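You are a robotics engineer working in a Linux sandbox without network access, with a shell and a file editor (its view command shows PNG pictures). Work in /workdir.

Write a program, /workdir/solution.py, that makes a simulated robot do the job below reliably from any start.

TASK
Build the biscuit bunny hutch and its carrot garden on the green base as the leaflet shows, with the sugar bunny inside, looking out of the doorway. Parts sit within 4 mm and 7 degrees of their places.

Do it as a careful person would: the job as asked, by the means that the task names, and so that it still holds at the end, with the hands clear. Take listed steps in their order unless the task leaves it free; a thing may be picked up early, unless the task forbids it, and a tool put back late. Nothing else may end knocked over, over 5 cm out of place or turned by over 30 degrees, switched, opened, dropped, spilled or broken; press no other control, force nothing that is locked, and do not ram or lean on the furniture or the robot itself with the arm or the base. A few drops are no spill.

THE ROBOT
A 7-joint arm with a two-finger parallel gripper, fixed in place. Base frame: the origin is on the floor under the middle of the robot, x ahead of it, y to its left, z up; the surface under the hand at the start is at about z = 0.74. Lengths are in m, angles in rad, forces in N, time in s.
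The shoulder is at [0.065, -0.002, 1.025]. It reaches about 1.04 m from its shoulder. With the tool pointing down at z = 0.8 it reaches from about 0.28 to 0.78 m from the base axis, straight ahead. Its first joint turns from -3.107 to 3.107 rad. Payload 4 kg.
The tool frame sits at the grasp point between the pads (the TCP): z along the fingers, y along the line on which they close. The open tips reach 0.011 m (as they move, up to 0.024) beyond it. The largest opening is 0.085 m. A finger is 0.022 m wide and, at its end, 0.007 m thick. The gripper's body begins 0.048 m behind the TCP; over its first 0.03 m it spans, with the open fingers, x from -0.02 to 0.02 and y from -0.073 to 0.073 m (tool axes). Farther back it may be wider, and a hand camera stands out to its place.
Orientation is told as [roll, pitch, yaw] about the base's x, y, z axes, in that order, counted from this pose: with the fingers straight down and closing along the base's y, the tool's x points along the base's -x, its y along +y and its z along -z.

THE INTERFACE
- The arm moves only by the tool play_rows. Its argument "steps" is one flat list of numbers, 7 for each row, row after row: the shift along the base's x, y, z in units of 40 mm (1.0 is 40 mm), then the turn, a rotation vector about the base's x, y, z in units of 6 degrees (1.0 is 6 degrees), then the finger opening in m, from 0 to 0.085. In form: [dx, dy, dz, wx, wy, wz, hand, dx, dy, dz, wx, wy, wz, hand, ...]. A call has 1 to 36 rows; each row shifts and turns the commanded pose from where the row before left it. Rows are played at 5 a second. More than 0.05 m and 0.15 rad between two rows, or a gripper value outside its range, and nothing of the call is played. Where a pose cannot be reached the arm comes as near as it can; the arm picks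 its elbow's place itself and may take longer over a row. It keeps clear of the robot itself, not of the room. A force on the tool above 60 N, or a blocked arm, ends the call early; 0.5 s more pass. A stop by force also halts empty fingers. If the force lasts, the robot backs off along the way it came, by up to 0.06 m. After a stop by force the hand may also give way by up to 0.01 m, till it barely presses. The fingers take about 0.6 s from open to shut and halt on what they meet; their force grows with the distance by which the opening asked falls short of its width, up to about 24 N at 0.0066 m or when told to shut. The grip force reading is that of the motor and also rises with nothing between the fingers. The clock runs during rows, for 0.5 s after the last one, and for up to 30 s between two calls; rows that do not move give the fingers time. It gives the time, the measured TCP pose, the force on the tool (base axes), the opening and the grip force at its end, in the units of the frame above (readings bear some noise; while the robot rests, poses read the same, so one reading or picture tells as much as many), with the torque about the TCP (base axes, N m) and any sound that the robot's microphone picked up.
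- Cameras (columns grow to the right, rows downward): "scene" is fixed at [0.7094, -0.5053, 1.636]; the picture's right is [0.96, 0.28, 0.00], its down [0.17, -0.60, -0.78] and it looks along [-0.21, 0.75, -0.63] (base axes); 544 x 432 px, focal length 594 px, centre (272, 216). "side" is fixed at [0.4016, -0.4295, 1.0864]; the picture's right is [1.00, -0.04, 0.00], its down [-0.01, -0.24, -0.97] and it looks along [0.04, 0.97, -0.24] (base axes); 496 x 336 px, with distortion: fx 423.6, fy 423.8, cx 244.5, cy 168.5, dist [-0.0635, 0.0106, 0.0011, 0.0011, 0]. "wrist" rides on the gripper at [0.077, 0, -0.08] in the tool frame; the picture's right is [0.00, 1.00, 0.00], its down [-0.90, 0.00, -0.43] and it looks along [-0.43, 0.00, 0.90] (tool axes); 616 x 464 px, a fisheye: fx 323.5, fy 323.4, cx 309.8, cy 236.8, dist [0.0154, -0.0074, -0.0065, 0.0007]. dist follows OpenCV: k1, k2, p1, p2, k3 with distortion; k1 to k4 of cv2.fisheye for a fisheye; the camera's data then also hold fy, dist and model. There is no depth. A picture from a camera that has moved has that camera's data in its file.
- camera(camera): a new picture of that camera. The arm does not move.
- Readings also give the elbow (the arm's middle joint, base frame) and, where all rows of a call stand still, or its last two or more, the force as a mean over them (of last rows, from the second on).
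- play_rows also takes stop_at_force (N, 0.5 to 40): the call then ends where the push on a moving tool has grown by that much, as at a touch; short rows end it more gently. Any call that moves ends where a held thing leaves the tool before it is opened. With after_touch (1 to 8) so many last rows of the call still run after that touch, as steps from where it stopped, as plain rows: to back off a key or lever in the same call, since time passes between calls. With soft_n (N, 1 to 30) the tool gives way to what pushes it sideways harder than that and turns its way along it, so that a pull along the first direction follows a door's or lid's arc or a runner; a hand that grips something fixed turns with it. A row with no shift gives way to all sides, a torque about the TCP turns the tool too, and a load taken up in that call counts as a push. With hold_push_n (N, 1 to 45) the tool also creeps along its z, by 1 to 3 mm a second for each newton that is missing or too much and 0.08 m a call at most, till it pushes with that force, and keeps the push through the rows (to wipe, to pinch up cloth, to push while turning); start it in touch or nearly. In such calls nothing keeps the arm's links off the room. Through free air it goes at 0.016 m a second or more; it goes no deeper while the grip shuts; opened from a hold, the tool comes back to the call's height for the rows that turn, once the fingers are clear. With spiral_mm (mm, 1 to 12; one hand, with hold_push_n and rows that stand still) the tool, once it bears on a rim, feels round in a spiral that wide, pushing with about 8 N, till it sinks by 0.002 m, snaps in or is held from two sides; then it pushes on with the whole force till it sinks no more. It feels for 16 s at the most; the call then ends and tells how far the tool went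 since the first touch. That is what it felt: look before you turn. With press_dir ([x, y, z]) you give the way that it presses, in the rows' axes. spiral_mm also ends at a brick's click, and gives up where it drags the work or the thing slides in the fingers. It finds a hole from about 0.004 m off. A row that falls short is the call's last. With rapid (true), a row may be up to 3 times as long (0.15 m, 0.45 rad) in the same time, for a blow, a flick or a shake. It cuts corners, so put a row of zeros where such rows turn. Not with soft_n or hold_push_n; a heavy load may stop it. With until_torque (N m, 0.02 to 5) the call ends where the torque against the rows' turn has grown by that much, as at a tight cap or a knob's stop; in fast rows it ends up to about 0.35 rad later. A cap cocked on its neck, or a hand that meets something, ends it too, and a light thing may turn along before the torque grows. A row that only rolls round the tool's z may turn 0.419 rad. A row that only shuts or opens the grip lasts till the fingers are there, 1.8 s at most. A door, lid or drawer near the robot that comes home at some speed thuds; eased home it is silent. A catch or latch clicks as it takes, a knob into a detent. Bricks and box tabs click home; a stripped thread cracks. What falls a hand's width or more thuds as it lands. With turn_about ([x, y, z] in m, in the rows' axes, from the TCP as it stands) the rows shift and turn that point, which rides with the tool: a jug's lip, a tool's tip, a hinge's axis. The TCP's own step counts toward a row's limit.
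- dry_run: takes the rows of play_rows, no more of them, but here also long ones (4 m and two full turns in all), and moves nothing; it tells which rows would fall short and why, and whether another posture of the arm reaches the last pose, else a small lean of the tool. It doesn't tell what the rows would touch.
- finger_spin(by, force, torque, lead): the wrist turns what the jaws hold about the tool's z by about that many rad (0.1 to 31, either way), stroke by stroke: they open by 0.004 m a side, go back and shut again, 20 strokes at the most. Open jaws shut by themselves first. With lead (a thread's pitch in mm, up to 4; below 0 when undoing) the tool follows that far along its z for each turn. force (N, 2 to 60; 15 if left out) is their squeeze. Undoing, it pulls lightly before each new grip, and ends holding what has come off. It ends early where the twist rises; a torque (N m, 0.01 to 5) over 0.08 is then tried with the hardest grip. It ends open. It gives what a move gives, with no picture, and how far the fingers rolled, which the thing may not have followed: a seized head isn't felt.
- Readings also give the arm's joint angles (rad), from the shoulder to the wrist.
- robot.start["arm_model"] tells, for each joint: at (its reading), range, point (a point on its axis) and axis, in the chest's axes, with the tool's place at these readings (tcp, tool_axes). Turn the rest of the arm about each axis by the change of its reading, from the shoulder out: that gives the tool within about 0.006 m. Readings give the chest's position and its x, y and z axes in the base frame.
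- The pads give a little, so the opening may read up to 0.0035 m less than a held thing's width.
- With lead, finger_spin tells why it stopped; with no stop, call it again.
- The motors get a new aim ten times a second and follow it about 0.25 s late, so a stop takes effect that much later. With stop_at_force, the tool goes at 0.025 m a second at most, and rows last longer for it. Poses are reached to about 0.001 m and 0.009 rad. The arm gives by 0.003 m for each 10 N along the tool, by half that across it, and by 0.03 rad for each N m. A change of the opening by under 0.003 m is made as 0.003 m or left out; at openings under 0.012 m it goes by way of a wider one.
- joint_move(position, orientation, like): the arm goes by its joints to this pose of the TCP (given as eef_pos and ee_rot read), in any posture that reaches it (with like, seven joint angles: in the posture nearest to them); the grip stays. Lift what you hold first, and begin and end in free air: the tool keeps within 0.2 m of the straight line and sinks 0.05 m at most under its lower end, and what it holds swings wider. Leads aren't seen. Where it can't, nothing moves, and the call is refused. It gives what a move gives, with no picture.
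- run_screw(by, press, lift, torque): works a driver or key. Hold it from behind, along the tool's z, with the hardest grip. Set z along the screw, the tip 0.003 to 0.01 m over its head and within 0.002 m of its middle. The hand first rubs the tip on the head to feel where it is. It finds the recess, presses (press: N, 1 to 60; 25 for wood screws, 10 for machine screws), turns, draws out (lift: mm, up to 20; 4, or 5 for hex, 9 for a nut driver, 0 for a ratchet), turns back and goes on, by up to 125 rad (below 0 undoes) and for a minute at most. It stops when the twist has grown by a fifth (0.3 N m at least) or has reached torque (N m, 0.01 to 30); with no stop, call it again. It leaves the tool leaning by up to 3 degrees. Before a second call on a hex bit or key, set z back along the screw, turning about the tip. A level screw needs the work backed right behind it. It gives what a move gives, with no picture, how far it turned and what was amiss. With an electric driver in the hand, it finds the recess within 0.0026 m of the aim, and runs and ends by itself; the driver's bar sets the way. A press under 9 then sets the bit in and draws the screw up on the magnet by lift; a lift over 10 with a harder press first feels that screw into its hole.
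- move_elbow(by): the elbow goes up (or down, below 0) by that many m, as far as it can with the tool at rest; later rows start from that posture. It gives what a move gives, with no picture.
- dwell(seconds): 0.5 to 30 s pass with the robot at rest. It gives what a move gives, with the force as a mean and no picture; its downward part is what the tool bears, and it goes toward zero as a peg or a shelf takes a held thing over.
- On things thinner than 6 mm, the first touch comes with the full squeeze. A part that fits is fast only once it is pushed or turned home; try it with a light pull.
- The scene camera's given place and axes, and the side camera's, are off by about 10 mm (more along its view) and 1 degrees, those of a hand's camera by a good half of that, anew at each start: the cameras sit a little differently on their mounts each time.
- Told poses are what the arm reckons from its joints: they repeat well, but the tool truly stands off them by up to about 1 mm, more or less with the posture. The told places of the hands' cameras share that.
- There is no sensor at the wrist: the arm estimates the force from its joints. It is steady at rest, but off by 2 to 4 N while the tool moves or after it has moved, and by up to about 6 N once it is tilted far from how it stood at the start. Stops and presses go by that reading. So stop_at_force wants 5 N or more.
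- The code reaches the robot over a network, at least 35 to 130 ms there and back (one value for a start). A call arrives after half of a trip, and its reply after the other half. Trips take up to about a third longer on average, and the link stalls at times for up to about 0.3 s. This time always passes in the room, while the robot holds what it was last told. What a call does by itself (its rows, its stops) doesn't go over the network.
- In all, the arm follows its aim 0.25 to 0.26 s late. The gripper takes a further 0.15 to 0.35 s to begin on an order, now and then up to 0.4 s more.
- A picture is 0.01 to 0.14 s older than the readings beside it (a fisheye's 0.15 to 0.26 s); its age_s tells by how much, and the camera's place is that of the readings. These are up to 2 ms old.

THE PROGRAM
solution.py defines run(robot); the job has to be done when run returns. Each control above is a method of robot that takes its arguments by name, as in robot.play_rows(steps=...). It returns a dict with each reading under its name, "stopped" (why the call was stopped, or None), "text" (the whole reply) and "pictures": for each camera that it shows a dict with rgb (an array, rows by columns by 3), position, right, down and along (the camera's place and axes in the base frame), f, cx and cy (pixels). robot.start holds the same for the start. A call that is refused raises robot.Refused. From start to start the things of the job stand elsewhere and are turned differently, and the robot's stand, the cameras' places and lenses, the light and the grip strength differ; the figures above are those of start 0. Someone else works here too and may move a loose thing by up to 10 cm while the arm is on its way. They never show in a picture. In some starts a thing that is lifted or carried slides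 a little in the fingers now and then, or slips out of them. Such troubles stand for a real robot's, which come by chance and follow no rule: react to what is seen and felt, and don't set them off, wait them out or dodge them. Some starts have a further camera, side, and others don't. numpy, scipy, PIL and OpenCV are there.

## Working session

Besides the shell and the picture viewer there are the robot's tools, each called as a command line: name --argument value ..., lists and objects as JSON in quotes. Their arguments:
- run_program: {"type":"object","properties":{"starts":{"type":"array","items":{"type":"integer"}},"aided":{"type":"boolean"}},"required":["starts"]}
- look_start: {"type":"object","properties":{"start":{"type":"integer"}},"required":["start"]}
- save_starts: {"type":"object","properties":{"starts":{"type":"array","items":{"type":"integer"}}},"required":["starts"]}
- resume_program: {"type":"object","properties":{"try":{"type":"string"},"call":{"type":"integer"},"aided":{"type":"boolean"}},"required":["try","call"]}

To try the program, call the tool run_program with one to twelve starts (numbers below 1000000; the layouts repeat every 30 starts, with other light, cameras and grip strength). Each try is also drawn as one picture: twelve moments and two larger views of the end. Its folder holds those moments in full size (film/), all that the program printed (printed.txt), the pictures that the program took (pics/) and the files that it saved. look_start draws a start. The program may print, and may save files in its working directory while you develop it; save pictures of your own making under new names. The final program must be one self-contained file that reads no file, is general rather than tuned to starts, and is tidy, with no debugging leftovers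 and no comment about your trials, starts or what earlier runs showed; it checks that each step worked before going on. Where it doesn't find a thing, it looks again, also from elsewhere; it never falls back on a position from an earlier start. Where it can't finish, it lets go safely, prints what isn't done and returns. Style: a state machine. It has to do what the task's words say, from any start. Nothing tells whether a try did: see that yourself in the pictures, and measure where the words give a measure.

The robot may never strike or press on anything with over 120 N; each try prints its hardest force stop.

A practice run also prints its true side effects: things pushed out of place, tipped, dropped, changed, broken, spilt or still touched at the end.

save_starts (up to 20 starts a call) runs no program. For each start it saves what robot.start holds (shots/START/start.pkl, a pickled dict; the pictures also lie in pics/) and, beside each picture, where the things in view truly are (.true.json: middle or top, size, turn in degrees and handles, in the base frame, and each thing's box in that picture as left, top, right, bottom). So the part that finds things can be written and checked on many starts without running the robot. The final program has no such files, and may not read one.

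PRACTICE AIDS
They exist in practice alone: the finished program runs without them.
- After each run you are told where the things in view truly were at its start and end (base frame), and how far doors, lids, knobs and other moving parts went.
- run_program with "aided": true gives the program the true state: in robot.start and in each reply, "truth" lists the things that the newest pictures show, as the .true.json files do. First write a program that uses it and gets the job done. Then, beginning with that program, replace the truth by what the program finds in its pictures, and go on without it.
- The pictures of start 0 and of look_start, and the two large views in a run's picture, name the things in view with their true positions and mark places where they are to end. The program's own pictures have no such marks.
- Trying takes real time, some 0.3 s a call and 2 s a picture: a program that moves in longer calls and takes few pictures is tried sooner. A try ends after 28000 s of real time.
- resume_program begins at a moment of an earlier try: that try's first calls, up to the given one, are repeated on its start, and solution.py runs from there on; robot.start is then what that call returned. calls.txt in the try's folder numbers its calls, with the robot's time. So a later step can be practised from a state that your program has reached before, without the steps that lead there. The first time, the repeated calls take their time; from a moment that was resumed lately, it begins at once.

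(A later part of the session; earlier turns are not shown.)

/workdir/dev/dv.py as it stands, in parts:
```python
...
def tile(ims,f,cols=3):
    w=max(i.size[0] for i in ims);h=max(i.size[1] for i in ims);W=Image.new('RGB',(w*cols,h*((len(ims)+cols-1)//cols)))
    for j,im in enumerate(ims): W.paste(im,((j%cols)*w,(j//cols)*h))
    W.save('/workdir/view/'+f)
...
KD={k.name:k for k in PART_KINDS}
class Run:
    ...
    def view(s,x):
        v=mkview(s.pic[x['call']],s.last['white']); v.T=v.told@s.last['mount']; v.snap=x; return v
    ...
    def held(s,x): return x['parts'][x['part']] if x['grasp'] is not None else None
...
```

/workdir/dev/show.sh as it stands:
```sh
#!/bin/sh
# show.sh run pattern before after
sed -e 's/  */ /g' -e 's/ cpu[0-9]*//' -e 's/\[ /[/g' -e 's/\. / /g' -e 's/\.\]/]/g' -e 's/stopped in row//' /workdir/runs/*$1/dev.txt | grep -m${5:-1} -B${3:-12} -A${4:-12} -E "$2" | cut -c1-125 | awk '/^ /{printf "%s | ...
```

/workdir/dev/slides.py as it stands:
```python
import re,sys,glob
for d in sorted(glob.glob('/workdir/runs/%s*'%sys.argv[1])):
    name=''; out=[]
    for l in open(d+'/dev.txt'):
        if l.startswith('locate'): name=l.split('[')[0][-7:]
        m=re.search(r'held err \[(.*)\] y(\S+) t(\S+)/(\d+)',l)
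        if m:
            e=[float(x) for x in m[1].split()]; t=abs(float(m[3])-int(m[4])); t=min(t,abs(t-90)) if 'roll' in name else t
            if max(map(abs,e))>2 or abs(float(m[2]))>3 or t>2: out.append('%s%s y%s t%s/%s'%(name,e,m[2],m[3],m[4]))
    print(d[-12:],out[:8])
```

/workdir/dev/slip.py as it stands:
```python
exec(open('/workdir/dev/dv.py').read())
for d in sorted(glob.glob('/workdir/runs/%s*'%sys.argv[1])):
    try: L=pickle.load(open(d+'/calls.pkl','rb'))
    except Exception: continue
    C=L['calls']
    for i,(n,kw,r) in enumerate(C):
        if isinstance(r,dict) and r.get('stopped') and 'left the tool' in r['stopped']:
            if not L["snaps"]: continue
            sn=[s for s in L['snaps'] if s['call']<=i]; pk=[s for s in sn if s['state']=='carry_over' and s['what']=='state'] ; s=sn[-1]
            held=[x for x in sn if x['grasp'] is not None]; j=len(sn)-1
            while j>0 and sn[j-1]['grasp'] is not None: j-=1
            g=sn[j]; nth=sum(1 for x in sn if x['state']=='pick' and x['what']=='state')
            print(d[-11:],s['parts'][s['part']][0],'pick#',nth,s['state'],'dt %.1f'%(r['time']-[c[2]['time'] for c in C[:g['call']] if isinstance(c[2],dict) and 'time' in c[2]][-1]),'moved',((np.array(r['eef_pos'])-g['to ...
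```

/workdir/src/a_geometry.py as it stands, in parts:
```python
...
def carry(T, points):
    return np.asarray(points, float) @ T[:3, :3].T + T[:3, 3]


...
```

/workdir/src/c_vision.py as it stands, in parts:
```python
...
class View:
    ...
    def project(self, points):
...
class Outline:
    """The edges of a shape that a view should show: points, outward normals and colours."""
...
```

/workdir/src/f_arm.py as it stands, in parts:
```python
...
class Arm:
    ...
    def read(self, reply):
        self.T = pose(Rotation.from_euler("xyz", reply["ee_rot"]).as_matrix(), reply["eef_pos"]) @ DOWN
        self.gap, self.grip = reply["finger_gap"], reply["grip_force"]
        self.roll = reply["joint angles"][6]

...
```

run_program --starts '[121,123,126,128,135,136,137,138,139,142,144,146]' --aided true

```text
start 121: the program ran to its end; ended at 622 s after 323 calls; force stops 0; side effects: none; picture: runs/015_start121/film.png
truly, at the start (base frame, m): garden base middle [0.4, 0.583, 0.748], turned -45.0 degrees; window gable middle [0.227, 0.79, 0.792], turned -38.0 degrees; doorway gable middle [0.196, 0.751, 0.792], turned -38.0 degrees; biscuit wall middle [0.165, 0.712, 0.774], turned -38.0 degrees; biscuit wall middle [0.133, 0.672, 0.774], turned -38.0 degrees; sugar fence middle [0.603, 0.452, 0.763], turned -50.0 degrees; sugar fence middle [0.574, 0.427, 0.763], turned -50.0 degrees; sugar fence middle [0.545, 0.403, 0.763], turned -50.0 degrees; marzipan carrot middle [0.422, 0.269, 0.763], turned 128.0 degrees; marzipan carrot middle [0.384, 0.442, 0.768], turned 1.0 degrees; marzipan carrot middle [0.664, 0.353, 0.763], turned 166.0 degrees; marzipan carrot middle [0.611, 0.298, 0.763], turned 29.0 degrees; biscuit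 roof middle [0.188, 0.523, 0.757], turned -127.0 degrees; biscuit roof middle [0.283, 0.488, 0.757], turned -45.0 degrees; wafer roll middle [0.292, 0.369, 0.746], turned 59.0 degrees; sugar bunny middle [0.091, 0.625, 0.765], turned 118.0 degrees
truly, at the end (base frame, m): garden base middle [0.4, 0.583, 0.748], turned -45.0 degrees; window gable middle [0.383, 0.652, 0.792], turned -44.0 degrees; doorway gable middle [0.32, 0.589, 0.789], turned 135.0 degrees; biscuit wall middle [0.386, 0.598, 0.774], turned 45.0 degrees; biscuit wall middle [0.33, 0.653, 0.774], turned 45.0 degrees; sugar fence middle [0.603, 0.452, 0.763], turned -50.0 degrees; sugar fence middle [0.574, 0.427, 0.763], turned -50.0 degrees; sugar fence middle [0.545, 0.403, 0.763], turned -50.0 degrees; marzipan carrot middle [0.422, 0.269, 0.763], turned 128.0 degrees; marzipan carrot middle [0.384, 0.442, 0.768], turned 1.0 degrees; marzipan carrot middle [0.664, 0.353, 0.763], turned 166.0 degrees; marzipan carrot middle [0.611, 0.298, 0.763], turned 29.0 degrees; biscuit roof middle [0.188, 0.523, 0.757], turned -127.0 degrees; biscuit roof middle [0.283, 0.488, 0.757], turned -45.0 degrees; wafer roll middle [0.292, 0.369, 0.746], turned 59.0 degrees; sugar bunny middle [0.354, 0.622, 0.775], turned -46.0 degrees
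Not in place: the doorway gable, a roof, a roof, the wafer roll, a carrot, a carrot, a carrot, a carrot, a fence, a fence, a fence

start 123: the program ran to its end; ended at 308 s after 183 calls; force stops 0; side effects: none; picture: runs/015_start123/film.png
truly, at the start (base frame, m): garden base middle [0.4, 0.513, 0.748], turned -45.0 degrees; window gable middle [0.241, 0.659, 0.792], turned -49.0 degrees; doorway gable middle [0.204, 0.626, 0.792], turned -49.0 degrees; biscuit wall middle [0.166, 0.593, 0.774], turned -49.0 degrees; biscuit wall middle [0.128, 0.56, 0.774], turned -49.0 degrees; sugar fence middle [0.59, 0.378, 0.763], turned -45.0 degrees; sugar fence middle [0.564, 0.351, 0.763], turned -45.0 degrees; sugar fence middle [0.537, 0.325, 0.763], turned -45.0 degrees; marzipan carrot middle [0.662, 0.251, 0.763], turned -100.0 degrees; marzipan carrot middle [0.678, 0.34, 0.763], turned 159.0 degrees; marzipan carrot middle [0.302, 0.286, 0.763], turned -171.0 degrees; marzipan carrot middle [0.521, 0.42, 0.763], turned 129.0 degrees; biscuit roof middle [0.227, 0.473, 0.757], turned -45.0 degrees; biscuit roof middle [0.324, 0.401, 0.757], turned 76.0 degrees; wafer roll middle [0.381, 0.257, 0.749], turned 32.0 degrees; sugar bunny middle [0.451, 0.175, 0.765], turned -24.0 degrees
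truly, at the end (base frame, m): garden base middle [0.4, 0.512, 0.748], turned -45.0 degrees; window gable middle [0.384, 0.581, 0.792], turned 135.0 degrees; doorway gable middle [0.204, 0.626, 0.792], turned -49.0 degrees; biscuit wall middle [0.166, 0.593, 0.774], turned -49.0 degrees; biscuit wall middle [0.128, 0.56, 0.774], turned -49.0 degrees; sugar fence middle [0.59, 0.378, 0.763], turned -45.0 degrees; sugar fence middle [0.564, 0.351, 0.763], turned -45.0 degrees; sugar fence middle [0.537, 0.325, 0.763], turned -45.0 degrees; marzipan carrot middle [0.662, 0.251, 0.763], turned -100.0 degrees; marzipan carrot middle [0.678, 0.34, 0.763], turned 159.0 degrees; marzipan carrot middle [0.302, 0.286, 0.763], turned -171.0 degrees; marzipan carrot middle [0.521, 0.42, 0.763], turned 129.0 degrees; biscuit roof middle [0.227, 0.473, 0.757], turned -45.0 degrees; biscuit roof middle [0.324, 0.401, 0.757], turned 76.0 degrees; wafer roll middle [0.381, 0.257, 0.749], turned 32.0 degrees; sugar bunny middle [0.354, 0.551, 0.775], turned -47.0 degrees
Not in place: the window gable, a side wall, a side wall, the doorway gable, a roof, a roof, the wafer roll, a carrot, a carrot, a carrot, a carrot, a fence, a fence, a fence

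start 126: the program ran to its end; ended at 887 s after 539 calls; force stops 0; side effects: none; picture: runs/015_start126/film.png
truly, at the start (base frame, m): garden base middle [0.475, 0.499, 0.748], turned -40.0 degrees; window gable middle [0.33, 0.696, 0.792], turned -52.0 degrees; doorway gable middle [0.291, 0.665, 0.792], turned -52.0 degrees; biscuit wall middle [0.251, 0.635, 0.774], turned -52.0 degrees; biscuit wall middle [0.211, 0.604, 0.774], turned -52.0 degrees; sugar fence middle [0.661, 0.378, 0.763], turned -45.0 degrees; sugar fence middle [0.634, 0.351, 0.763], turned -45.0 degrees; sugar fence middle [0.607, 0.325, 0.763], turned -45.0 degrees; marzipan carrot middle [0.472, 0.226, 0.763], turned -180.0 degrees; marzipan carrot middle [0.674, 0.303, 0.763], turned -90.0 degrees; marzipan carrot middle [0.436, 0.354, 0.768], turned -118.0 degrees; marzipan carrot middle [0.635, 0.223, 0.763], turned -153.0 degrees; biscuit roof middle [0.293, 0.477, 0.757], turned -45.0 degrees; biscuit roof middle [0.331, 0.39, 0.757], turned -68.0 degrees; wafer roll middle [0.383, 0.289, 0.749], turned 18.0 degrees; sugar bunny middle [0.183, 0.512, 0.765], turned 28.0 degrees
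truly, at the end (base frame, m): garden base middle [0.475, 0.499, 0.748], turned -40.0 degrees; window gable middle [0.452, 0.566, 0.792], turned 140.0 degrees; doorway gable middle [0.405, 0.51, 0.792], turned 140.0 degrees; biscuit wall middle [0.459, 0.513, 0.774], turned 49.0 degrees; biscuit wall middle [0.4, 0.564, 0.774], turned 50.0 degrees; sugar fence middle [0.555, 0.497, 0.763], turned 139.0 degrees; sugar fence middle [0.49, 0.421, 0.763], turned -41.0 degrees; sugar fence middle [0.56, 0.426, 0.763], turned -130.0 degrees; marzipan carrot middle [0.523, 0.433, 0.767], turned -43.0 degrees; marzipan carrot middle [0.493, 0.459, 0.767], turned 91.0 degrees; marzipan carrot middle [0.518, 0.487, 0.767], turned 33.0 degrees; marzipan carrot middle [0.548, 0.462, 0.767], turned -152.0 degrees; biscuit roof middle [0.452, 0.519, 0.835], turned 140.0 degrees; biscuit roof middle [0.405, 0.558, 0.835], turned 140.0 degrees; wafer roll middle [0.428, 0.538, 0.849], turned 140.0 degrees; sugar bunny middle [0.426, 0.534, 0.775], turned -40.0 degrees
The hutch and its garden are built.

start 128: the program ran to its end; ended at 790 s after 491 calls; force stops 0; side effects: none; picture: runs/015_start128/film.png
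truly, at the start (base frame, m): garden base middle [0.545, 0.23, 0.748], turned -90.0 degrees; window gable middle [0.569, 0.474, 0.792], turned -86.0 degrees; doorway gable middle [0.519, 0.471, 0.792], turned -86.0 degrees; biscuit wall middle [0.469, 0.468, 0.774], turned -86.0 degrees; biscuit wall middle [0.419, 0.465, 0.774], turned -86.0 degrees; sugar fence middle [0.585, 0.0, 0.763], turned -90.0 degrees; sugar fence middle [0.547, 0.0, 0.763], turned -90.0 degrees; sugar fence middle [0.509, 0.0, 0.763], turned -90.0 degrees; marzipan carrot middle [0.388, 0.16, 0.768], turned -117.0 degrees; marzipan carrot middle [0.499, -0.107, 0.763], turned 165.0 degrees; marzipan carrot middle [0.484, 0.081, 0.763], turned 171.0 degrees; marzipan carrot middle [0.355, 0.005, 0.763], turned -16.0 degrees; biscuit roof middle [0.395, 0.337, 0.757], turned -62.0 degrees; biscuit roof middle [0.382, 0.244, 0.757], turned -89.0 degrees; wafer roll middle [0.363, 0.461, 0.746], turned -177.0 degrees; sugar bunny middle [0.699, -0.072, 0.765], turned -75.0 degrees
truly, at the end (base frame, m): garden base middle [0.544, 0.23, 0.748], turned -90.0 degrees; window gable middle [0.581, 0.29, 0.792], turned -90.0 degrees; doorway gable middle [0.507, 0.29, 0.792], turned -90.0 degrees; biscuit wall middle [0.544, 0.251, 0.774], turned -180.0 degrees; biscuit wall middle [0.544, 0.329, 0.774], turned 180.0 degrees; sugar fence middle [0.594, 0.167, 0.763], turned 90.0 degrees; sugar fence middle [0.494, 0.169, 0.763], turned 90.0 degrees; sugar fence middle [0.543, 0.118, 0.763], turned 180.0 degrees; marzipan carrot middle [0.525, 0.19, 0.767], turned 63.0 degrees; marzipan carrot middle [0.564, 0.149, 0.767], turned 164.0 degrees; marzipan carrot middle [0.563, 0.189, 0.767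], turned -25.0 degrees; marzipan carrot middle [0.525, 0.15, 0.767], turned -46.0 degrees; biscuit roof middle [0.543, 0.321, 0.835], turned -90.0 degrees; biscuit roof middle [0.543, 0.26, 0.835], turned -90.0 degrees; wafer roll middle [0.543, 0.29, 0.849], turned 90.0 degrees; sugar bunny middle [0.54, 0.29, 0.775], turned -92.0 degrees
The hutch and its garden are built.

start 135: the program ran to its end; ended at 820 s after 514 calls; force stops 0; side effects: none; picture: runs/015_start135/film.png
truly, at the start (base frame, m): garden base middle [0.386, 0.444, 0.748], turned -46.0 degrees; window gable middle [0.227, 0.655, 0.792], turned -43.0 degrees; doorway gable middle [0.192, 0.618, 0.792], turned -43.0 degrees; biscuit wall middle [0.158, 0.582, 0.774], turned -43.0 degrees; biscuit wall middle [0.124, 0.545, 0.774], turned -43.0 degrees; sugar fence middle [0.59, 0.308, 0.763], turned -45.0 degrees; sugar fence middle [0.564, 0.281, 0.763], turned -45.0 degrees; sugar fence middle [0.537, 0.254, 0.763], turned -45.0 degrees; marzipan carrot middle [0.617, 0.198, 0.763], turned -123.0 degrees; marzipan carrot middle [0.37, 0.197, 0.763], turned 116.0 degrees; marzipan carrot middle [0.45, 0.282, 0.763], turned 30.0 degrees; marzipan carrot middle [0.436, 0.107, 0.763], turned -87.0 degrees; biscuit roof middle [0.209, 0.416, 0.757], turned -43.0 degrees; biscuit roof middle [0.272, 0.358, 0.757], turned -43.0 degrees; wafer roll middle [0.535, 0.082, 0.746], turned 58.0 degrees; sugar bunny middle [0.284, 0.285, 0.77], turned -172.0 degrees
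truly, at the end (base frame, m): garden base middle [0.386, 0.444, 0.748], turned -46.0 degrees; window gable middle [0.371, 0.512, 0.792], turned -46.0 degrees; doorway gable middle [0.318, 0.46, 0.792], turned -46.0 degrees; biscuit wall middle [0.371, 0.458, 0.774], turned -136.0 degrees; biscuit wall middle [0.316, 0.516, 0.774], turned 44.0 degrees; sugar fence middle [0.465, 0.434, 0.763], turned 134.0 degrees; sugar fence middle [0.393, 0.365, 0.763], turned 134.0 degrees; sugar fence middle [0.464, 0.363, 0.763], turned -136.0 degrees; marzipan carrot middle [0.456, 0.4, 0.767], turned -122.0 degrees; marzipan carrot middle [0.427, 0.428, 0.767], turned -78.0 degrees; marzipan carrot middle [0.4, 0.401, 0.767], turned -150.0 degrees; marzipan carrot middle [0.429, 0.374, 0.767], turned -43.0 degrees; biscuit roof middle [0.366, 0.465, 0.835], turned -45.0 degrees; biscuit roof middle [0.323, 0.508, 0.835], turned -45.0 degrees; wafer roll middle [0.344, 0.486, 0.849], turned -45.0 degrees; sugar bunny middle [0.34, 0.483, 0.775], turned -44.0 degrees
The hutch and its garden are built.

start 136: the program ran to its end; ended at 231 s after 129 calls; force stops 0; side effects: bh back is still touched; picture: runs/015_start136/film.png
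truly, at the start (base frame, m): garden base middle [0.542, 0.514, 0.748], turned -46.0 degrees; window gable middle [0.327, 0.704, 0.792], turned -22.0 degrees; doorway gable middle [0.308, 0.658, 0.792], turned -22.0 degrees; biscuit wall middle [0.289, 0.612, 0.774], turned -22.0 degrees; biscuit wall middle [0.27, 0.565, 0.774], turned -22.0 degrees; sugar fence middle [0.717, 0.378, 0.763], turned -45.0 degrees; sugar fence middle [0.69, 0.351, 0.763], turned -45.0 degrees; sugar fence middle [0.663, 0.324, 0.763], turned -45.0 degrees; marzipan carrot middle [0.561, 0.201, 0.763], turned 159.0 degrees; marzipan carrot middle [0.732, 0.158, 0.763], turned -81.0 degrees; marzipan carrot middle [0.802, 0.371, 0.763], turned 39.0 degrees; marzipan carrot middle [0.77, 0.273, 0.763], turned -78.0 degrees; biscuit roof middle [0.363, 0.489, 0.757], turned -44.0 degrees; biscuit roof middle [0.424, 0.43, 0.757], turned -44.0 degrees; wafer roll middle [0.346, 0.397, 0.746], turned -131.0 degrees; sugar bunny middle [0.46, 0.279, 0.765], turned -178.0 degrees
truly, at the end (base frame, m): garden base middle [0.543, 0.513, 0.748], turned -46.0 degrees; window gable middle [0.4, 0.375, 0.946], turned 134.0 degrees; doorway gable middle [0.308, 0.658, 0.792], turned -22.0 degrees; biscuit wall middle [0.289, 0.612, 0.774], turned -22.0 degrees; biscuit wall middle [0.27, 0.565, 0.774], turned -22.0 degrees; sugar fence middle [0.717, 0.378, 0.763], turned -45.0 degrees; sugar fence middle [0.69, 0.351, 0.763], turned -45.0 degrees; sugar fence middle [0.663, 0.324, 0.763], turned -45.0 degrees; marzipan carrot middle [0.561, 0.201, 0.763], turned 159.0 degrees; marzipan carrot middle [0.732, 0.158, 0.763], turned -81.0 degrees; marzipan carrot middle [0.802, 0.371, 0.763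], turned 39.0 degrees; marzipan carrot middle [0.77, 0.273, 0.763], turned -78.0 degrees; biscuit roof middle [0.363, 0.489, 0.757], turned -44.0 degrees; biscuit roof middle [0.424, 0.43, 0.757], turned -44.0 degrees; wafer roll middle [0.346, 0.397, 0.746], turned -131.0 degrees; sugar bunny middle [0.499, 0.554, 0.775], turned -46.0 degrees
Not in place: the window gable, a side wall, a side wall, the doorway gable, a roof, a roof, the wafer roll, a carrot, a carrot, a carrot, a carrot, a fence, a fence, a fence

start 137: the program ran to its end; ended at 788 s after 494 calls; force stops 0; side effects: none; picture: runs/015_start137/film.png
truly, at the start (base frame, m): garden base middle [0.47, 0.513, 0.748], turned -45.0 degrees; window gable middle [0.303, 0.715, 0.792], turned -43.0 degrees; doorway gable middle [0.269, 0.678, 0.792], turned -43.0 degrees; biscuit wall middle [0.235, 0.641, 0.774], turned -43.0 degrees; biscuit wall middle [0.201, 0.605, 0.774], turned -43.0 degrees; sugar fence middle [0.658, 0.372, 0.763], turned -17.0 degrees; sugar fence middle [0.646, 0.336, 0.763], turned -17.0 degrees; sugar fence middle [0.635, 0.299, 0.763], turned -17.0 degrees; marzipan carrot middle [0.34, 0.341, 0.763], turned 32.0 degrees; marzipan carrot middle [0.472, 0.371, 0.768], turned 127.0 degrees; marzipan carrot middle [0.374, 0.351, 0.768], turned -143.0 degrees; marzipan carrot middle [0.516, 0.173, 0.763], turned 41.0 degrees; biscuit roof middle [0.289, 0.394, 0.755], turned -135.0 degrees; biscuit roof middle [0.407, 0.414, 0.757], turned 35.0 degrees; wafer roll middle [0.421, 0.296, 0.751], turned 39.0 degrees; sugar bunny middle [0.151, 0.561, 0.765], turned 180.0 degrees
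truly, at the end (base frame, m): garden base middle [0.47, 0.513, 0.748], turned -45.0 degrees; window gable middle [0.454, 0.58, 0.792], turned -45.0 degrees; doorway gable middle [0.402, 0.528, 0.792], turned -45.0 degrees; biscuit wall middle [0.456, 0.527, 0.774], turned -135.0 degrees; biscuit wall middle [0.401, 0.583, 0.774], turned -135.0 degrees; sugar fence middle [0.549, 0.433, 0.763], turned -135.0 degrees; sugar fence middle [0.479, 0.432, 0.763], turned 135.0 degrees; sugar fence middle [0.55, 0.504, 0.763], turned -45.0 degrees; marzipan carrot middle [0.541, 0.47, 0.767], turned 31.0 degrees; marzipan carrot middle [0.514, 0.442, 0.767], turned 171.0 degrees; marzipan carrot middle [0.485, 0.47, 0.767], turned 7.0 degrees; marzipan carrot middle [0.512, 0.497, 0.767], turned -153.0 degrees; biscuit roof middle [0.406, 0.575, 0.835], turned 135.0 degrees; biscuit roof middle [0.45, 0.533, 0.835], turned 135.0 degrees; wafer roll middle [0.427, 0.553, 0.849], turned 135.0 degrees; sugar bunny middle [0.425, 0.551, 0.775], turned -44.0 degrees
The hutch and its garden are built.

start 138: the program ran to its end; ended at 796 s after 514 calls; force stops 0; side effects: none; picture: runs/015_start138/film.png
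truly, at the start (base frame, m): garden base middle [0.358, 0.548, 0.748], turned -43.0 degrees; window gable middle [0.159, 0.732, 0.792], turned -22.0 degrees; doorway gable middle [0.14, 0.686, 0.792], turned -22.0 degrees; biscuit wall middle [0.12, 0.639, 0.774], turned -22.0 degrees; biscuit wall middle [0.101, 0.593, 0.774], turned -22.0 degrees; sugar fence middle [0.555, 0.414, 0.763], turned -45.0 degrees; sugar fence middle [0.528, 0.387, 0.763], turned -45.0 degrees; sugar fence middle [0.501, 0.36, 0.763], turned -45.0 degrees; marzipan carrot middle [0.582, 0.319, 0.763], turned 124.0 degrees; marzipan carrot middle [0.269, 0.315, 0.763], turned -121.0 degrees; marzipan carrot middle [0.629, 0.42, 0.763], turned 65.0 degrees; marzipan carrot middle [0.47, 0.428, 0.763], turned 139.0 degrees; biscuit roof middle [0.187, 0.513, 0.757], turned -45.0 degrees; biscuit roof middle [0.247, 0.453, 0.757], turned -45.0 degrees; wafer roll middle [0.295, 0.405, 0.751], turned -45.0 degrees; sugar bunny middle [0.432, 0.214, 0.765], turned 41.0 degrees
truly, at the end (base frame, m): garden base middle [0.358, 0.548, 0.748], turned -43.0 degrees; window gable middle [0.339, 0.616, 0.792], turned -43.0 degrees; doorway gable middle [0.289, 0.562, 0.792], turned -43.0 degrees; biscuit wall middle [0.343, 0.563, 0.774], turned -133.0 degrees; biscuit wall middle [0.286, 0.616, 0.774], turned -133.0 degrees; sugar fence middle [0.439, 0.471, 0.763], turned 47.0 degrees; sugar fence middle [0.437, 0.542, 0.763], turned 137.0 degrees; sugar fence middle [0.368, 0.47, 0.763], turned 137.0 degrees; marzipan carrot middle [0.403, 0.481, 0.767], turned 169.0 degrees; marzipan carrot middle [0.374, 0.507, 0.767], turned 61.0 degrees; marzipan carrot middle [0.429, 0.507,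 0.767], turned 64.0 degrees; marzipan carrot middle [0.4, 0.535, 0.767], turned -55.0 degrees; biscuit roof middle [0.335, 0.567, 0.835], turned 137.0 degrees; biscuit roof middle [0.292, 0.609, 0.835], turned 137.0 degrees; wafer roll middle [0.313, 0.588, 0.849], turned -43.0 degrees; sugar bunny middle [0.311, 0.586, 0.775], turned -42.0 degrees
The hutch and its garden are built.

start 139: the program ran to its end; ended at 819 s after 529 calls; force stops 0; side effects: none; picture: runs/015_start139/film.png
truly, at the start (base frame, m): garden base middle [0.364, 0.619, 0.748], turned -45.0 degrees; window gable middle [0.162, 0.749, 0.792], turned -45.0 degrees; doorway gable middle [0.126, 0.713, 0.792], turned -45.0 degrees; biscuit wall middle [0.091, 0.678, 0.774], turned -45.0 degrees; biscuit wall middle [0.056, 0.642, 0.774], turned -45.0 degrees; sugar fence middle [0.555, 0.484, 0.763], turned -45.0 degrees; sugar fence middle [0.528, 0.457, 0.763], turned -45.0 degrees; sugar fence middle [0.501, 0.431, 0.763], turned -45.0 degrees; marzipan carrot middle [0.593, 0.346, 0.763], turned -116.0 degrees; marzipan carrot middle [0.233, 0.43, 0.763], turned 85.0 degrees; marzipan carrot middle [0.343, 0.344, 0.763], turned 85.0 degrees; marzipan carrot middle [0.402, 0.295, 0.763], turned -152.0 degrees; biscuit roof middle [0.194, 0.589, 0.757], turned -46.0 degrees; biscuit roof middle [0.253, 0.528, 0.757], turned -46.0 degrees; wafer roll middle [0.372, 0.478, 0.751], turned 38.0 degrees; sugar bunny middle [0.318, 0.47, 0.77], turned 121.0 degrees
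truly, at the end (base frame, m): garden base middle [0.364, 0.619, 0.748], turned -45.0 degrees; window gable middle [0.348, 0.688, 0.792], turned -45.0 degrees; doorway gable middle [0.296, 0.635, 0.792], turned -45.0 degrees; biscuit wall middle [0.349, 0.633, 0.774], turned 44.0 degrees; biscuit wall middle [0.294, 0.689, 0.774], turned -136.0 degrees; sugar fence middle [0.443, 0.61, 0.763], turned 135.0 degrees; sugar fence middle [0.372, 0.539, 0.763], turned 135.0 degrees; sugar fence middle [0.443, 0.538, 0.763], turned -135.0 degrees; marzipan carrot middle [0.408, 0.549, 0.767], turned -71.0 degrees; marzipan carrot middle [0.435, 0.575, 0.767], turned 86.0 degrees; marzipan carrot middle [0.379, 0.578, 0.767], turned -124.0 degrees; marzipan carrot middle [0.405, 0.604, 0.767], turned 13.0 degrees; biscuit roof middle [0.344, 0.64, 0.835], turned 135.0 degrees; biscuit roof middle [0.299, 0.682, 0.835], turned -45.0 degrees; wafer roll middle [0.321, 0.661, 0.849], turned 135.0 degrees; sugar bunny middle [0.318, 0.658, 0.775], turned -44.0 degrees
The hutch and its garden are built.

start 142: the program ran to its end; ended at 996 s after 550 calls; force stops 0; side effects: none; picture: runs/015_start142/film.png
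truly, at the start (base frame, m): garden base middle [0.433, 0.477, 0.748], turned -48.0 degrees; window gable middle [0.284, 0.636, 0.792], turned -65.0 degrees; doorway gable middle [0.239, 0.615, 0.792], turned -65.0 degrees; biscuit wall middle [0.194, 0.593, 0.774], turned -65.0 degrees; biscuit wall middle [0.149, 0.572, 0.774], turned -65.0 degrees; sugar fence middle [0.607, 0.325, 0.763], turned -43.0 degrees; sugar fence middle [0.581, 0.297, 0.763], turned -43.0 degrees; sugar fence middle [0.555, 0.269, 0.763], turned -43.0 degrees; marzipan carrot middle [0.601, 0.16, 0.763], turned -155.0 degrees; marzipan carrot middle [0.758, 0.423, 0.763], turned -172.0 degrees; marzipan carrot middle [0.414, 0.192, 0.763], turned -24.0 degrees; marzipan carrot middle [0.691, 0.208, 0.763], turned 99.0 degrees; biscuit roof middle [0.258, 0.442, 0.757], turned -45.0 degrees; biscuit roof middle [0.318, 0.382, 0.757], turned -45.0 degrees; wafer roll middle [0.366, 0.334, 0.751], turned -45.0 degrees; sugar bunny middle [0.389, 0.242, 0.77], turned -175.0 degrees
truly, at the end (base frame, m): garden base middle [0.433, 0.477, 0.748], turned -48.0 degrees; window gable middle [0.421, 0.547, 0.792], turned 132.0 degrees; doorway gable middle [0.366, 0.497, 0.792], turned -48.0 degrees; biscuit wall middle [0.419, 0.493, 0.774], turned -138.0 degrees; biscuit wall middle [0.368, 0.55, 0.774], turned -138.0 degrees; sugar fence middle [0.607, 0.325, 0.763], turned -43.0 degrees; sugar fence middle [0.581, 0.297, 0.763], turned -43.0 degrees; sugar fence middle [0.555, 0.269, 0.763], turned -43.0 degrees; marzipan carrot middle [0.474, 0.46, 0.767], turned 10.0 degrees; marzipan carrot middle [0.501, 0.43, 0.767], turned -66.0 degrees; marzipan carrot middle [0.39, 0.391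, 0.75], turned -43.0 degrees; marzipan carrot middle [0.445, 0.434, 0.767], turned -84.0 degrees; biscuit roof middle [0.413, 0.498, 0.835], turned -48.0 degrees; biscuit roof middle [0.374, 0.545, 0.835], turned -48.0 degrees; wafer roll middle [0.392, 0.521, 0.849], turned -48.0 degrees; sugar bunny middle [0.389, 0.518, 0.775], turned -48.0 degrees
Not in place: a carrot, a fence, a fence, a fence

start 144: the program ran to its end; ended at 476 s after 258 calls; force stops 0; side effects: none; picture: runs/015_start144/film.png
truly, at the start (base frame, m): garden base middle [0.423, 0.472, 0.748], turned -46.0 degrees; window gable middle [0.266, 0.67, 0.792], turned -54.0 degrees; doorway gable middle [0.225, 0.64, 0.792], turned -54.0 degrees; biscuit wall middle [0.184, 0.611, 0.774], turned -54.0 degrees; biscuit wall middle [0.144, 0.582, 0.774], turned -54.0 degrees; sugar fence middle [0.605, 0.344, 0.763], turned -45.0 degrees; sugar fence middle [0.578, 0.317, 0.763], turned -45.0 degrees; sugar fence middle [0.552, 0.29, 0.763], turned -45.0 degrees; marzipan carrot middle [0.453, 0.152, 0.763], turned 97.0 degrees; marzipan carrot middle [0.739, 0.411, 0.763], turned -140.0 degrees; marzipan carrot middle [0.57, 0.148, 0.763], turned -12.0 degrees; marzipan carrot middle [0.693, 0.327, 0.763], turned 71.0 degrees; biscuit roof middle [0.21, 0.413, 0.756], turned 34.0 degrees; biscuit roof middle [0.318, 0.382, 0.757], turned -45.0 degrees; wafer roll middle [0.376, 0.284, 0.751], turned 13.0 degrees; sugar bunny middle [0.634, 0.192, 0.765], turned 142.0 degrees
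truly, at the end (base frame, m): garden base middle [0.423, 0.472, 0.748], turned -46.0 degrees; window gable middle [0.409, 0.54, 0.792], turned 134.0 degrees; doorway gable middle [0.358, 0.492, 0.792], turned 134.0 degrees; biscuit wall middle [0.409, 0.487, 0.774], turned -136.0 degrees; biscuit wall middle [0.355, 0.543, 0.774], turned -136.0 degrees; sugar fence middle [0.605, 0.344, 0.763], turned -45.0 degrees; sugar fence middle [0.578, 0.317, 0.763], turned -45.0 degrees; sugar fence middle [0.552, 0.29, 0.763], turned -45.0 degrees; marzipan carrot middle [0.453, 0.152, 0.763], turned 97.0 degrees; marzipan carrot middle [0.739, 0.411, 0.763], turned -140.0 degrees; marzipan carrot middle [0.57, 0.148, 0.763], turned -12.0 degrees; marzipan carrot middle [0.693, 0.327, 0.763], turned 71.0 degrees; biscuit roof middle [0.21, 0.413, 0.756], turned 34.0 degrees; biscuit roof middle [0.318, 0.382, 0.757], turned -45.0 degrees; wafer roll middle [0.376, 0.284, 0.751], turned 13.0 degrees; sugar bunny middle [0.378, 0.511, 0.775], turned -46.0 degrees
Not in place: the doorway gable, a roof, a roof, the wafer roll, a carrot, a carrot, a carrot, a carrot, a fence, a fence, a fence

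start 146: the program ran to its end; ended at 813 s after 509 calls; force stops 0; side effects: none; picture: runs/015_start146/film.png
truly, at the start (base frame, m): garden base middle [0.478, 0.496, 0.748], turned -49.0 degrees; window gable middle [0.327, 0.683, 0.792], turned -74.0 degrees; doorway gable middle [0.279, 0.669, 0.792], turned -74.0 degrees; biscuit wall middle [0.23, 0.656, 0.774], turned -74.0 degrees; biscuit wall middle [0.182, 0.643, 0.774], turned -74.0 degrees; sugar fence middle [0.65, 0.36, 0.763], turned -46.0 degrees; sugar fence middle [0.622, 0.334, 0.763], turned -46.0 degrees; sugar fence middle [0.595, 0.307, 0.763], turned -46.0 degrees; marzipan carrot middle [0.607, 0.146, 0.763], turned -126.0 degrees; marzipan carrot middle [0.641, 0.189, 0.763], turned 44.0 degrees; marzipan carrot middle [0.41, 0.317, 0.768], turned -38.0 degrees; marzipan carrot middle [0.452, 0.245, 0.763], turned 164.0 degrees; biscuit roof middle [0.153, 0.529, 0.752], turned -130.0 degrees; biscuit roof middle [0.356, 0.385, 0.757], turned 47.0 degrees; wafer roll middle [0.264, 0.458, 0.751], turned 132.0 degrees; sugar bunny middle [0.712, 0.216, 0.765], turned 81.0 degrees
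truly, at the end (base frame, m): garden base middle [0.477, 0.495, 0.748], turned -49.0 degrees; window gable middle [0.465, 0.565, 0.792], turned -49.0 degrees; doorway gable middle [0.409, 0.517, 0.792], turned 131.0 degrees; biscuit wall middle [0.464, 0.511, 0.774], turned -139.0 degrees; biscuit wall middle [0.412, 0.57, 0.774], turned -140.0 degrees; sugar fence middle [0.549, 0.41, 0.763], turned -139.0 degrees; sugar fence middle [0.479, 0.416, 0.763], turned 130.0 degrees; sugar fence middle [0.555, 0.48, 0.763], turned 131.0 degrees; marzipan carrot middle [0.544, 0.447, 0.767], turned -126.0 degrees; marzipan carrot middle [0.516, 0.477, 0.767], turned -165.0 degrees; marzipan carrot middle [0.488, 0.452, 0.767], turned 111.0 degrees; marzipan carrot middle [0.514, 0.422, 0.767], turned -151.0 degrees; biscuit roof middle [0.416, 0.563, 0.835], turned 131.0 degrees; biscuit roof middle [0.457, 0.518, 0.835], turned 131.0 degrees; wafer roll middle [0.437, 0.541, 0.849], turned 131.0 degrees; pastry board middle [0.365, 0.399, 0.742], turned -44.0 degrees
The hutch and its garden are built.
```

```bash
cd /workdir; for r in runs/015*; do echo "== ${r#*start}: $(grep -E "SETBACK|SOUND" $r/dev.txt | sed -e 's/ *SETBACK //' -e 's/stopped in row [0-9]*: //' | cut -c1-48 | uniq -c | sed 's/^ *//' | tr '\n' ';')"; done; python dev/slip.py 015; python dev/slides.py 015 | sed -e "s/'r roll [^']*', //g" | cut -c1-330
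```

```text
== 121: 1 the doorway gable is not to be seen in its place;5 no doorway gable is to be seen;
== 123: 1 the window gable is not to be seen in its place;5 the part did not go in;1 the held thing left the tool; the commanded pose;
== 126: 1 the held thing left the tool; the commanded pose;
== 128: 1 the fingers have no room;
== 135: 1 the sugar bunny is not where it was;1 the fingers have no room;
== 136: 6 the part did not go in;
== 137: 
== 138: 5 the part did not go in;
== 139: 4 the part did not go in;
== 142: 1 the held thing left the tool; the commanded pose;5 the marzipan carrot cannot be taken;
== 144: 2 the part did not go in;1 the doorway gable is off its place;3 the doorway gable is not where it was;
== 146: 3 the part did not go in;
15_start123 window gable pick# 3 leave dt 54.4 moved [-18. -15. 163.] gap 0.0019 ask 0.0025000000000000005 []
15_start126 sugar bunny pick# 1 pick dt 1.6 moved [ 0.  0. 27.] gap 0.0232 ask 0.0233 []
15_start142 marzipan carrot pick# 10 carry_over dt 8.7 moved [ -6. 209.  34.] gap 0.0112 ask 0.011800000000000001 []
015_start121 []
015_start123 [' gable [0.0, 0.0, 3.0] y0 t0/1', ' gable [0.0, 0.0, 3.0] y0 t0/0', ' gable [1.0, 1.0, 13.0] y0 t9/8', ' gable [0.0, 1.0, 13.0] y0 t0/1', ' gable [0.0, 0.0, 13.0] y-0 t0/0', ' gable [0.0, 0.0, 13.0] y0 t0/0', ' gable [-1.0, 0.0, 13.0] y-0 t0/0', ' gable [0.0, 0.0, 12.0] y-0 t0/1']
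015_start126 [' gable [1.0, -1.0, 3.0] y-0 t0/0', 'carrot [-1.0, 0.0, -1.0] y0 t0/3']
015_start128 ['r roll [0.0, 0.0, -4.0] y90 t90/0']
015_start135 ['r roll [0.0, 0.0, -2.0] y89 t90/0']
015_start136 [' gable [-1.0, 0.0, 7.0] y-0 t5/5', ' gable [-1.0, -1.0, 7.0] y-0 t5/5', ' gable [0.0, 0.0, 6.0] y-0 t5/5', ' gable [-1.0, 0.0, 6.0] y-0 t5/5', ' gable [0.0, 0.0, 7.0] y-0 t5/5', ' gable [-1.0, 0.0, 6.0] y0 t5/5']
015_start137 ['r roll [1.0, 1.0, -2.0] y-90 t90/1']
015_start138 ['carrot [-1.0, 1.0, -1.0] y0 t0/4']
015_start139 ['t wall [1.0, 0.0, 3.0] y-0 t3/2', 't wall [0.0, -1.0, 3.0] y-0 t0/0', 't wall [0.0, -1.0, 3.0] y-0 t0/0', 't wall [0.0, -1.0, 3.0] y0 t0/0', 't wall [0.0, -1.0, 3.0] y0 t1/1', 't wall [0.0, -1.0, 3.0] y-0 t0/0', 't wall [0.0, -1.0, 3.0] y-1 t0/0', 't roof [1.0, -2.0, 1.0] y2 t32/28']
015_start142 ['r roll [0.0, 1.0, -3.0] y-54 t90/0']
015_start144 []
015_start146 [' bunny [-3.0, 2.0, 0.0] y0 t0/0', 'r roll [-1.0, 0.0, -1.0] y29 t90/0']
```

```bash
cd /workdir && sh dev/show.sh 015_start121 "SETBACK" 26 1; sh dev/show.sh 015_start123 "SETBACK" 26 44; sh dev/show.sh 015_start136 "SETBACK" 22 10
```

```text
 held err [0 0 0] y-0 t0/1 |
check [155] t262: fit t wall 0.43 0.43 [-0.1 0 -0.3 -0.1 -0.3 1.4] err [0 0 -1] y1 t0/0  | off a side wall [0.1 0.3 -0.3 1.5] |
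choose [156] t262:
locate doorway gable [156] t262: fit gable 0.39 0.39 [0.3 -0.5 -0.2 -0.7 0 0.2] err [1 0 0] y-0 t1/0  |
approach [159] t272: plan 1.0 slant 20/20 lean 0.0/0.0 open 20 roll 1.2/-2.1 | fit gable 0.45 0.57 [0.2 0.1 -0.3 -0.2 -0.2 -0.3] err [1 0 -1] y-1 t1/0  |
pick [162] t279: gap 4.3 grip 39.8 | hand 0.24 0.35 [0.6 -0.5 0.2 0.1 -1.7 -0.3] | held err [0 0 -2] y0 t1/1 | hand 0.19 0.29 [0.2 0.5 0.3 -0.5 -1.2 0.6] | held err [1 -1 -1] y0 t0/0 |
carry_over [173] t292: hand 0.18 0.27 [0.1 -0.4 -0.3 -0.1 -1.5 -0.2] | held err [0 0 -1] y-0 t0/0 | base 0.73 1537 [-0.7 -0.7 -0.1 0 0 0.1] |
put [176] t301: put False [0.7 0.4 -0.4] | hand 0.13 0.35 [0 -0.8 0.2 -0.1 -1.3 -0.3] | held err [0 1 -1] y-0 t0/0 |
check [185] t313: fit gable 0.04 0.04 [-0.1 1 0.1 13.2 -1.2 3.1] err [3 4 1] y3 t13/22  | SETBACK the doorway gable is not to be seen in its place |
survey [186] t313:

check [62] t123: fit bunny 0.52 0.58 [-1 1.5 0.2 -0.1 0 -2.4] err [1 2 0] y-0 t0/0 face 1.7 | off the bunny [-1 1.6 0.2 2.4] |
choose [66] t131:
locate window gable [66] t131: fit gable 0.50 0.50 [0.3 0.4 0.7 0.5 -0.3 -0.6] err [0 0 1] y-0 t1/0  |
approach [68] t134: plan 0.0 slant 1/0 lean 0.0/0.0 open 20 roll 1.0/1.3 | fit gable 0.52 0.57 [0 -0.7 -0.7 -1.3 0.1 0.5] err [0 0 0] y0 t1/0  |
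pick [71] t141: gap 5.9 grip 25.5 | hand 0.35 0.55 [0 0.5 0.9 -0.6 0.4 -0.1] | held err [0 0 0] y0 t1/0 | hand 0.29 0.54 [-0.1 0.5 0.9 -0.6 0.1 0.1] | held err [-1 0 0] y0 t1/1 |
carry_over [81] t152: hand 0.31 0.45 [0.9 0.2 -0.6 -0.3 0.4 0 ] | held err [0 0 3] y0 t0/1 | base 0.72 1398 [-1.1 1.2 0.2 0 0 0.1] |
put [83] t155: stop  6: the force on the tool changed by as much a | put True [-0.5 0 4.2] | hand 0.38 0.48 [0.7 0.2 -0.3 0 -0.5 0.1] | held err [0 0 3] y0 t0/0 |
check [92] t167: fit gable 0.14 0.14 [0.3 -0.1 0 0.8 2.3 0.2] err [-5 -8 -1] y0 t3/11  | SETBACK the window gable is not to be seen in its place |
survey [93] t167: base 0.74 19992 [-0.1 -0.8 0 0 0 0 ] | stock fix 11112 able:1 able:1 wall:0,0 ence:1,2,1 roof:1,1 roll:1 rrot:2,1,1,2 unny: door [1.0, 0.33] |
choose [121] t217:
locate window gable [121] t217: fit gable 0.51 0.51 [0.5 0.2 -1.2 -1.1 -0.3 -0.2] err [0 0 -1] y-0 t11/11  | off the window gable [0 9 -0.4 11.1] |
approach [123] t230: plan 0.7 slant 14/10 lean 1.0/0.0 open 20 roll 1.4/-2.0 | fit gable 0.50 0.48 [-0.1 -0.4 0.5 0.2 0.2 0.4] err [0 0 -1] y0 t11/11  |
pick [126] t237: gap 5.6 grip 25.9 | hand 0.29 0.45 [0.2 0.4 -0.6 0.1 -1.7 0.3] | held err [-1 0 -1] y0 t10/10 | hand 0.24 0.31 [0.6 0 2.9 -0.3 -2.2 0.3] | held err [1 1 13] y0 t9/8 |
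carry_over [141] t253: hand 0.23 0.34 [-0.5 -0.4 2.9 -0.3 0 0.1] | held err [0 1 13] y0 t0/1 | base 0.73 1940 [0.2 0 0 0 0 -0.1] |
put [143] t261: stop  4: the force on the tool changed by as much a | put True [0.3 0.2 13.8] | SETBACK the part did not go in |
carry_over [149] t268: hand 0.26 0.41 [-0.6 -0.5 2.7 -0.2 0.5 -0.1] | held err [0 0 13] y-0 t0/0 | base 0.73 2013 [0.1 0 0.1 0 0 0 ] |
put [151] t270: stop  4: the force on the tool changed by as much a | put True [-0.5 0.9 13.6] | SETBACK the part did not go in |
carry_over [157] t277: hand 0.20 0.41 [-0.6 -0.8 3.2 -0.4 0.6 -0.2] | held err [0 0 13] y0 t0/0 | base 0.73 1958 [0 0.3 0 0 0 0 ] |
put [159] t279: stop  5: the force on the tool changed by as much a | put True [0.5 -0.9 13.3] | SETBACK the part did not go in |
carry_over [165] t286: hand 0.17 0.44 [-0.7 -0.9 2.1 -0.2 3.1 -0.3] | held err [-1 0 13] y-0 t0/0 | base 0.73 1961 [0.2 -0.2 0.1 0 0 0 ] |

check [61] t121: fit bunny 0.58 0.57 [0 2.4 -0.1 -0.6 0.1 -1.1] err [2 1 0] y-1 t0/0 face 2.8 | off the bunny [0 2.7 -0.1 1.2] |
choose [65] t125:
locate window gable [65] t125: fit gable 0.52 0.52 [0.8 -0.3 -0.7 -0.4 -0.2 -0.1] err [1 1 0] y-1 t0/0  |
approach [67] t128: plan 2.1 slant 5/4 lean 5.5/4.0 open 20 roll -1.6/1.4 | fit gable 0.51 0.51 [-0.5 -0.7 1 0.4 0.1 0.3] err [0 0 1] y-0 t0/0  |
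pick [70] t139: gap 4.7 grip 29.5 | hand 0.44 0.38 [-0.2 0.1 0.9 0.1 -0.1 0 ] | held err [0 1 0] y-0 t5/6 | hand 0.38 0.43 [-0.3 0.1 1.5 0.1 0.2 0 ] | held err [0 0 0] y-0 t5/5 |
carry_over [84] t155: hand 0.11 0.33 [-1.9 0.6 6.6 0.4 1.8 0 ] | held err [-1 0 7] y-0 t5/5 | base 0.70 1441 [0.1 0.1 0.1 0 0 0.1] |
put [86] t163: stop  6: the force on the tool changed by as much a | put True [0.1 -0.5 7.1] | SETBACK the part did not go in |
carry_over [89] t168: hand 0.12 0.33 [-0.8 0.4 2.7 0 1.3 0.2] | held err [-1 -1 7] y-0 t5/5 | base 0.83 2047 [0.4 0 0 0 0 -0.1] |
put [91] t175: stop  6: the force on the tool changed by as much a | put True [-0.6 -0.2 7.4] | SETBACK the part did not go in |
carry_over [97] t184: hand 0.10 0.34 [-1.1 0.8 3.2 0.1 1.1 0.4] |
```

```bash
cd /workdir && for r in 138 139 144 146; do echo "== $r"; awk '/^locate/{n=$2" "$3} /^   plan/{p=$0} /held err/{h=$0} /^   put/{u=$0} /^   put True/||/SETBACK/{if($0~/SETBACK/)print n,"|",p,"|",h,"|",u,"|",$0}' runs/015_start$r/dev.txt | sed -e 's/  */ /g' -e 's/SETBACK the //' -e 's/ open.*roll[^|]*//' | cut -c1-170; done
```

```text
== 138
biscuit wall | plan 0.0 slant 1/0 lean 0.0/0.0| held err [-1. -1. 0.] y-0 t0/0 | put True [-0.5 -0.2 11.4] | part did not go in
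biscuit wall | plan 0.0 slant 1/0 lean 0.0/0.0| held err [-1. -1. 0.] y-0 t0/0 | put True [-1.2 0.3 10.9] | part did not go in
biscuit wall | plan 0.0 slant 1/0 lean 0.0/0.0| held err [-1. -1. 1.] y-0 t0/0 | put True [-0.1 -0.4 10.6] | part did not go in
biscuit wall | plan 0.0 slant 1/0 lean 0.0/0.0| held err [-1. -1. 1.] y0 t0/0 | put True [ 0.7 1.3 12.4] | part did not go in
sugar fence | plan 0.2 slant 4/0 lean 0.0/0.0| held err [0. 0. 2.] y-1 t0/1 | put True [ 0.5 0.3 12.4] | part did not go in
== 139
biscuit wall | plan 0.3 slant 10/10 lean 0.0/0.0| held err [ 0. -1. 3.] y-0 t0/0 | put True [-0.3 0.3 12.3] | part did not go in
biscuit wall | plan 0.3 slant 10/10 lean 0.0/0.0| held err [ 0. -1. 3.] y-0 t0/0 | put True [-0.7 1.2 12. ] | part did not go in
biscuit wall | plan 0.3 slant 10/10 lean 0.0/0.0| held err [ 0. -1. 3.] y0 t0/0 | put True [ 0.4 -1. 12.1] | part did not go in
biscuit wall | plan 0.3 slant 10/10 lean 0.0/0.0| held err [ 0. -1. 3.] y0 t1/1 | put True [ 0.1 0.8 12.2] | part did not go in
== 144
biscuit wall | plan 0.0 slant 1/0 lean 0.0/0.0| held err [ 0. -1. 0.] y-0 t0/0 | put True [ 0.1 -0.2 9.7] | part did not go in
biscuit wall | plan 0.0 slant 1/0 lean 0.0/0.0| held err [ 0. -1. 0.] y0 t0/1 | put True [-0.6 1.2 12.2] | part did not go in
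doorway gable | plan 0.0 slant 0/0 lean 0.0/0.0| held err [1. 1. 0.] y-0 t0/0 | put False [ 0. -0.2 0.3] | doorway gable is off its place
doorway gable | plan 0.0 slant 0/0 lean 0.0/0.0| held err [1. 1. 0.] y-0 t0/0 | put False [ 0. -0.2 0.3] | doorway gable is not where it was
doorway gable | plan 0.0 slant 0/0 lean 0.0/0.0| held err [1. 1. 0.] y-0 t0/0 | put False [ 0. -0.2 0.3] | doorway gable is not where it was
doorway gable | plan 0.0 slant 0/0 lean 0.0/0.0| held err [1. 1. 0.] y-0 t0/0 | put False [ 0. -0.2 0.3] | doorway gable is not where it was
== 146
doorway gable | plan 0.0 slant 1/0 lean 0.0/0.0| held err [0. 0. 0.] y0 t0/0 | put True [ 0.3 0.1 10.3] | part did not go in
sugar fence | plan 0.2 slant 4/0 lean 0.0/0.0| held err [ 0. -1. 0.] y0 t0/0 | put True [0.1 0.1 6.8] | part did not go in
sugar fence | plan 0.2 slant 4/0 lean 0.0/0.0| held err [0. 0. 0.] y0 t0/0 | put True [-0.3 1. 10.6] | part did not go in
```

```bash
cd /workdir && cat > dev/hand.py <<'E'
exec(open('/workdir/dev/dv.py').read())
def carries(R):
    """list of (kind, [view snaps while held]) per grip"""
    out=[];cur=None
    for x in R.snaps:
        if x['grasp'] is None: cur=None; continue
        if x['what']=='view':
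            if cur is None: cur=[]; out.append((KD[R.held(x)[0]],cur))
            cur.append(x)
    return out
def crop(v,k,T,size=400,box=None,gain=1.3):
    im=Image.fromarray(np.clip(v.image*210*gain,0,255).astype(np.uint8))
    P=v.project(carry(T,k.shape.corners)); c=(P.min(0)+P.max(0))/2; h=(np.ptp(P[:,1]))/2+25; w=max(np.ptp(P[:,0])/2+20,h*.42)
    lo=np.array([c[0]-w,c[1]-h]).astype(int); hi=np.array([c[0]+w,c[1]+h]).astype(int); sc=size/(hi-lo)[1]
    im=im.crop((*lo,*hi)).resize(tuple(((hi-lo)*sc).astype(int)),Image.BICUBIC); d=ImageDraw.Draw(im)
    o=Outline(k.shape,T,v)
    for x,y in (v.project(o.points)-lo+0.5)*sc: d.point([x,y],fill=(0,255,255))
    return im
if __name__=='__main__':
    R=Run('015_start138'); C=carries(R); ims=[]
    for i in (1,2,4,12):
        k,xs=C[i]; x=xs[2]; ims.append(crop(R.view(x),k,R.held(x)[1],620))
    tile(ims,'a.png',4)
E
python dev/hand.py
```

```text
(no output)
```

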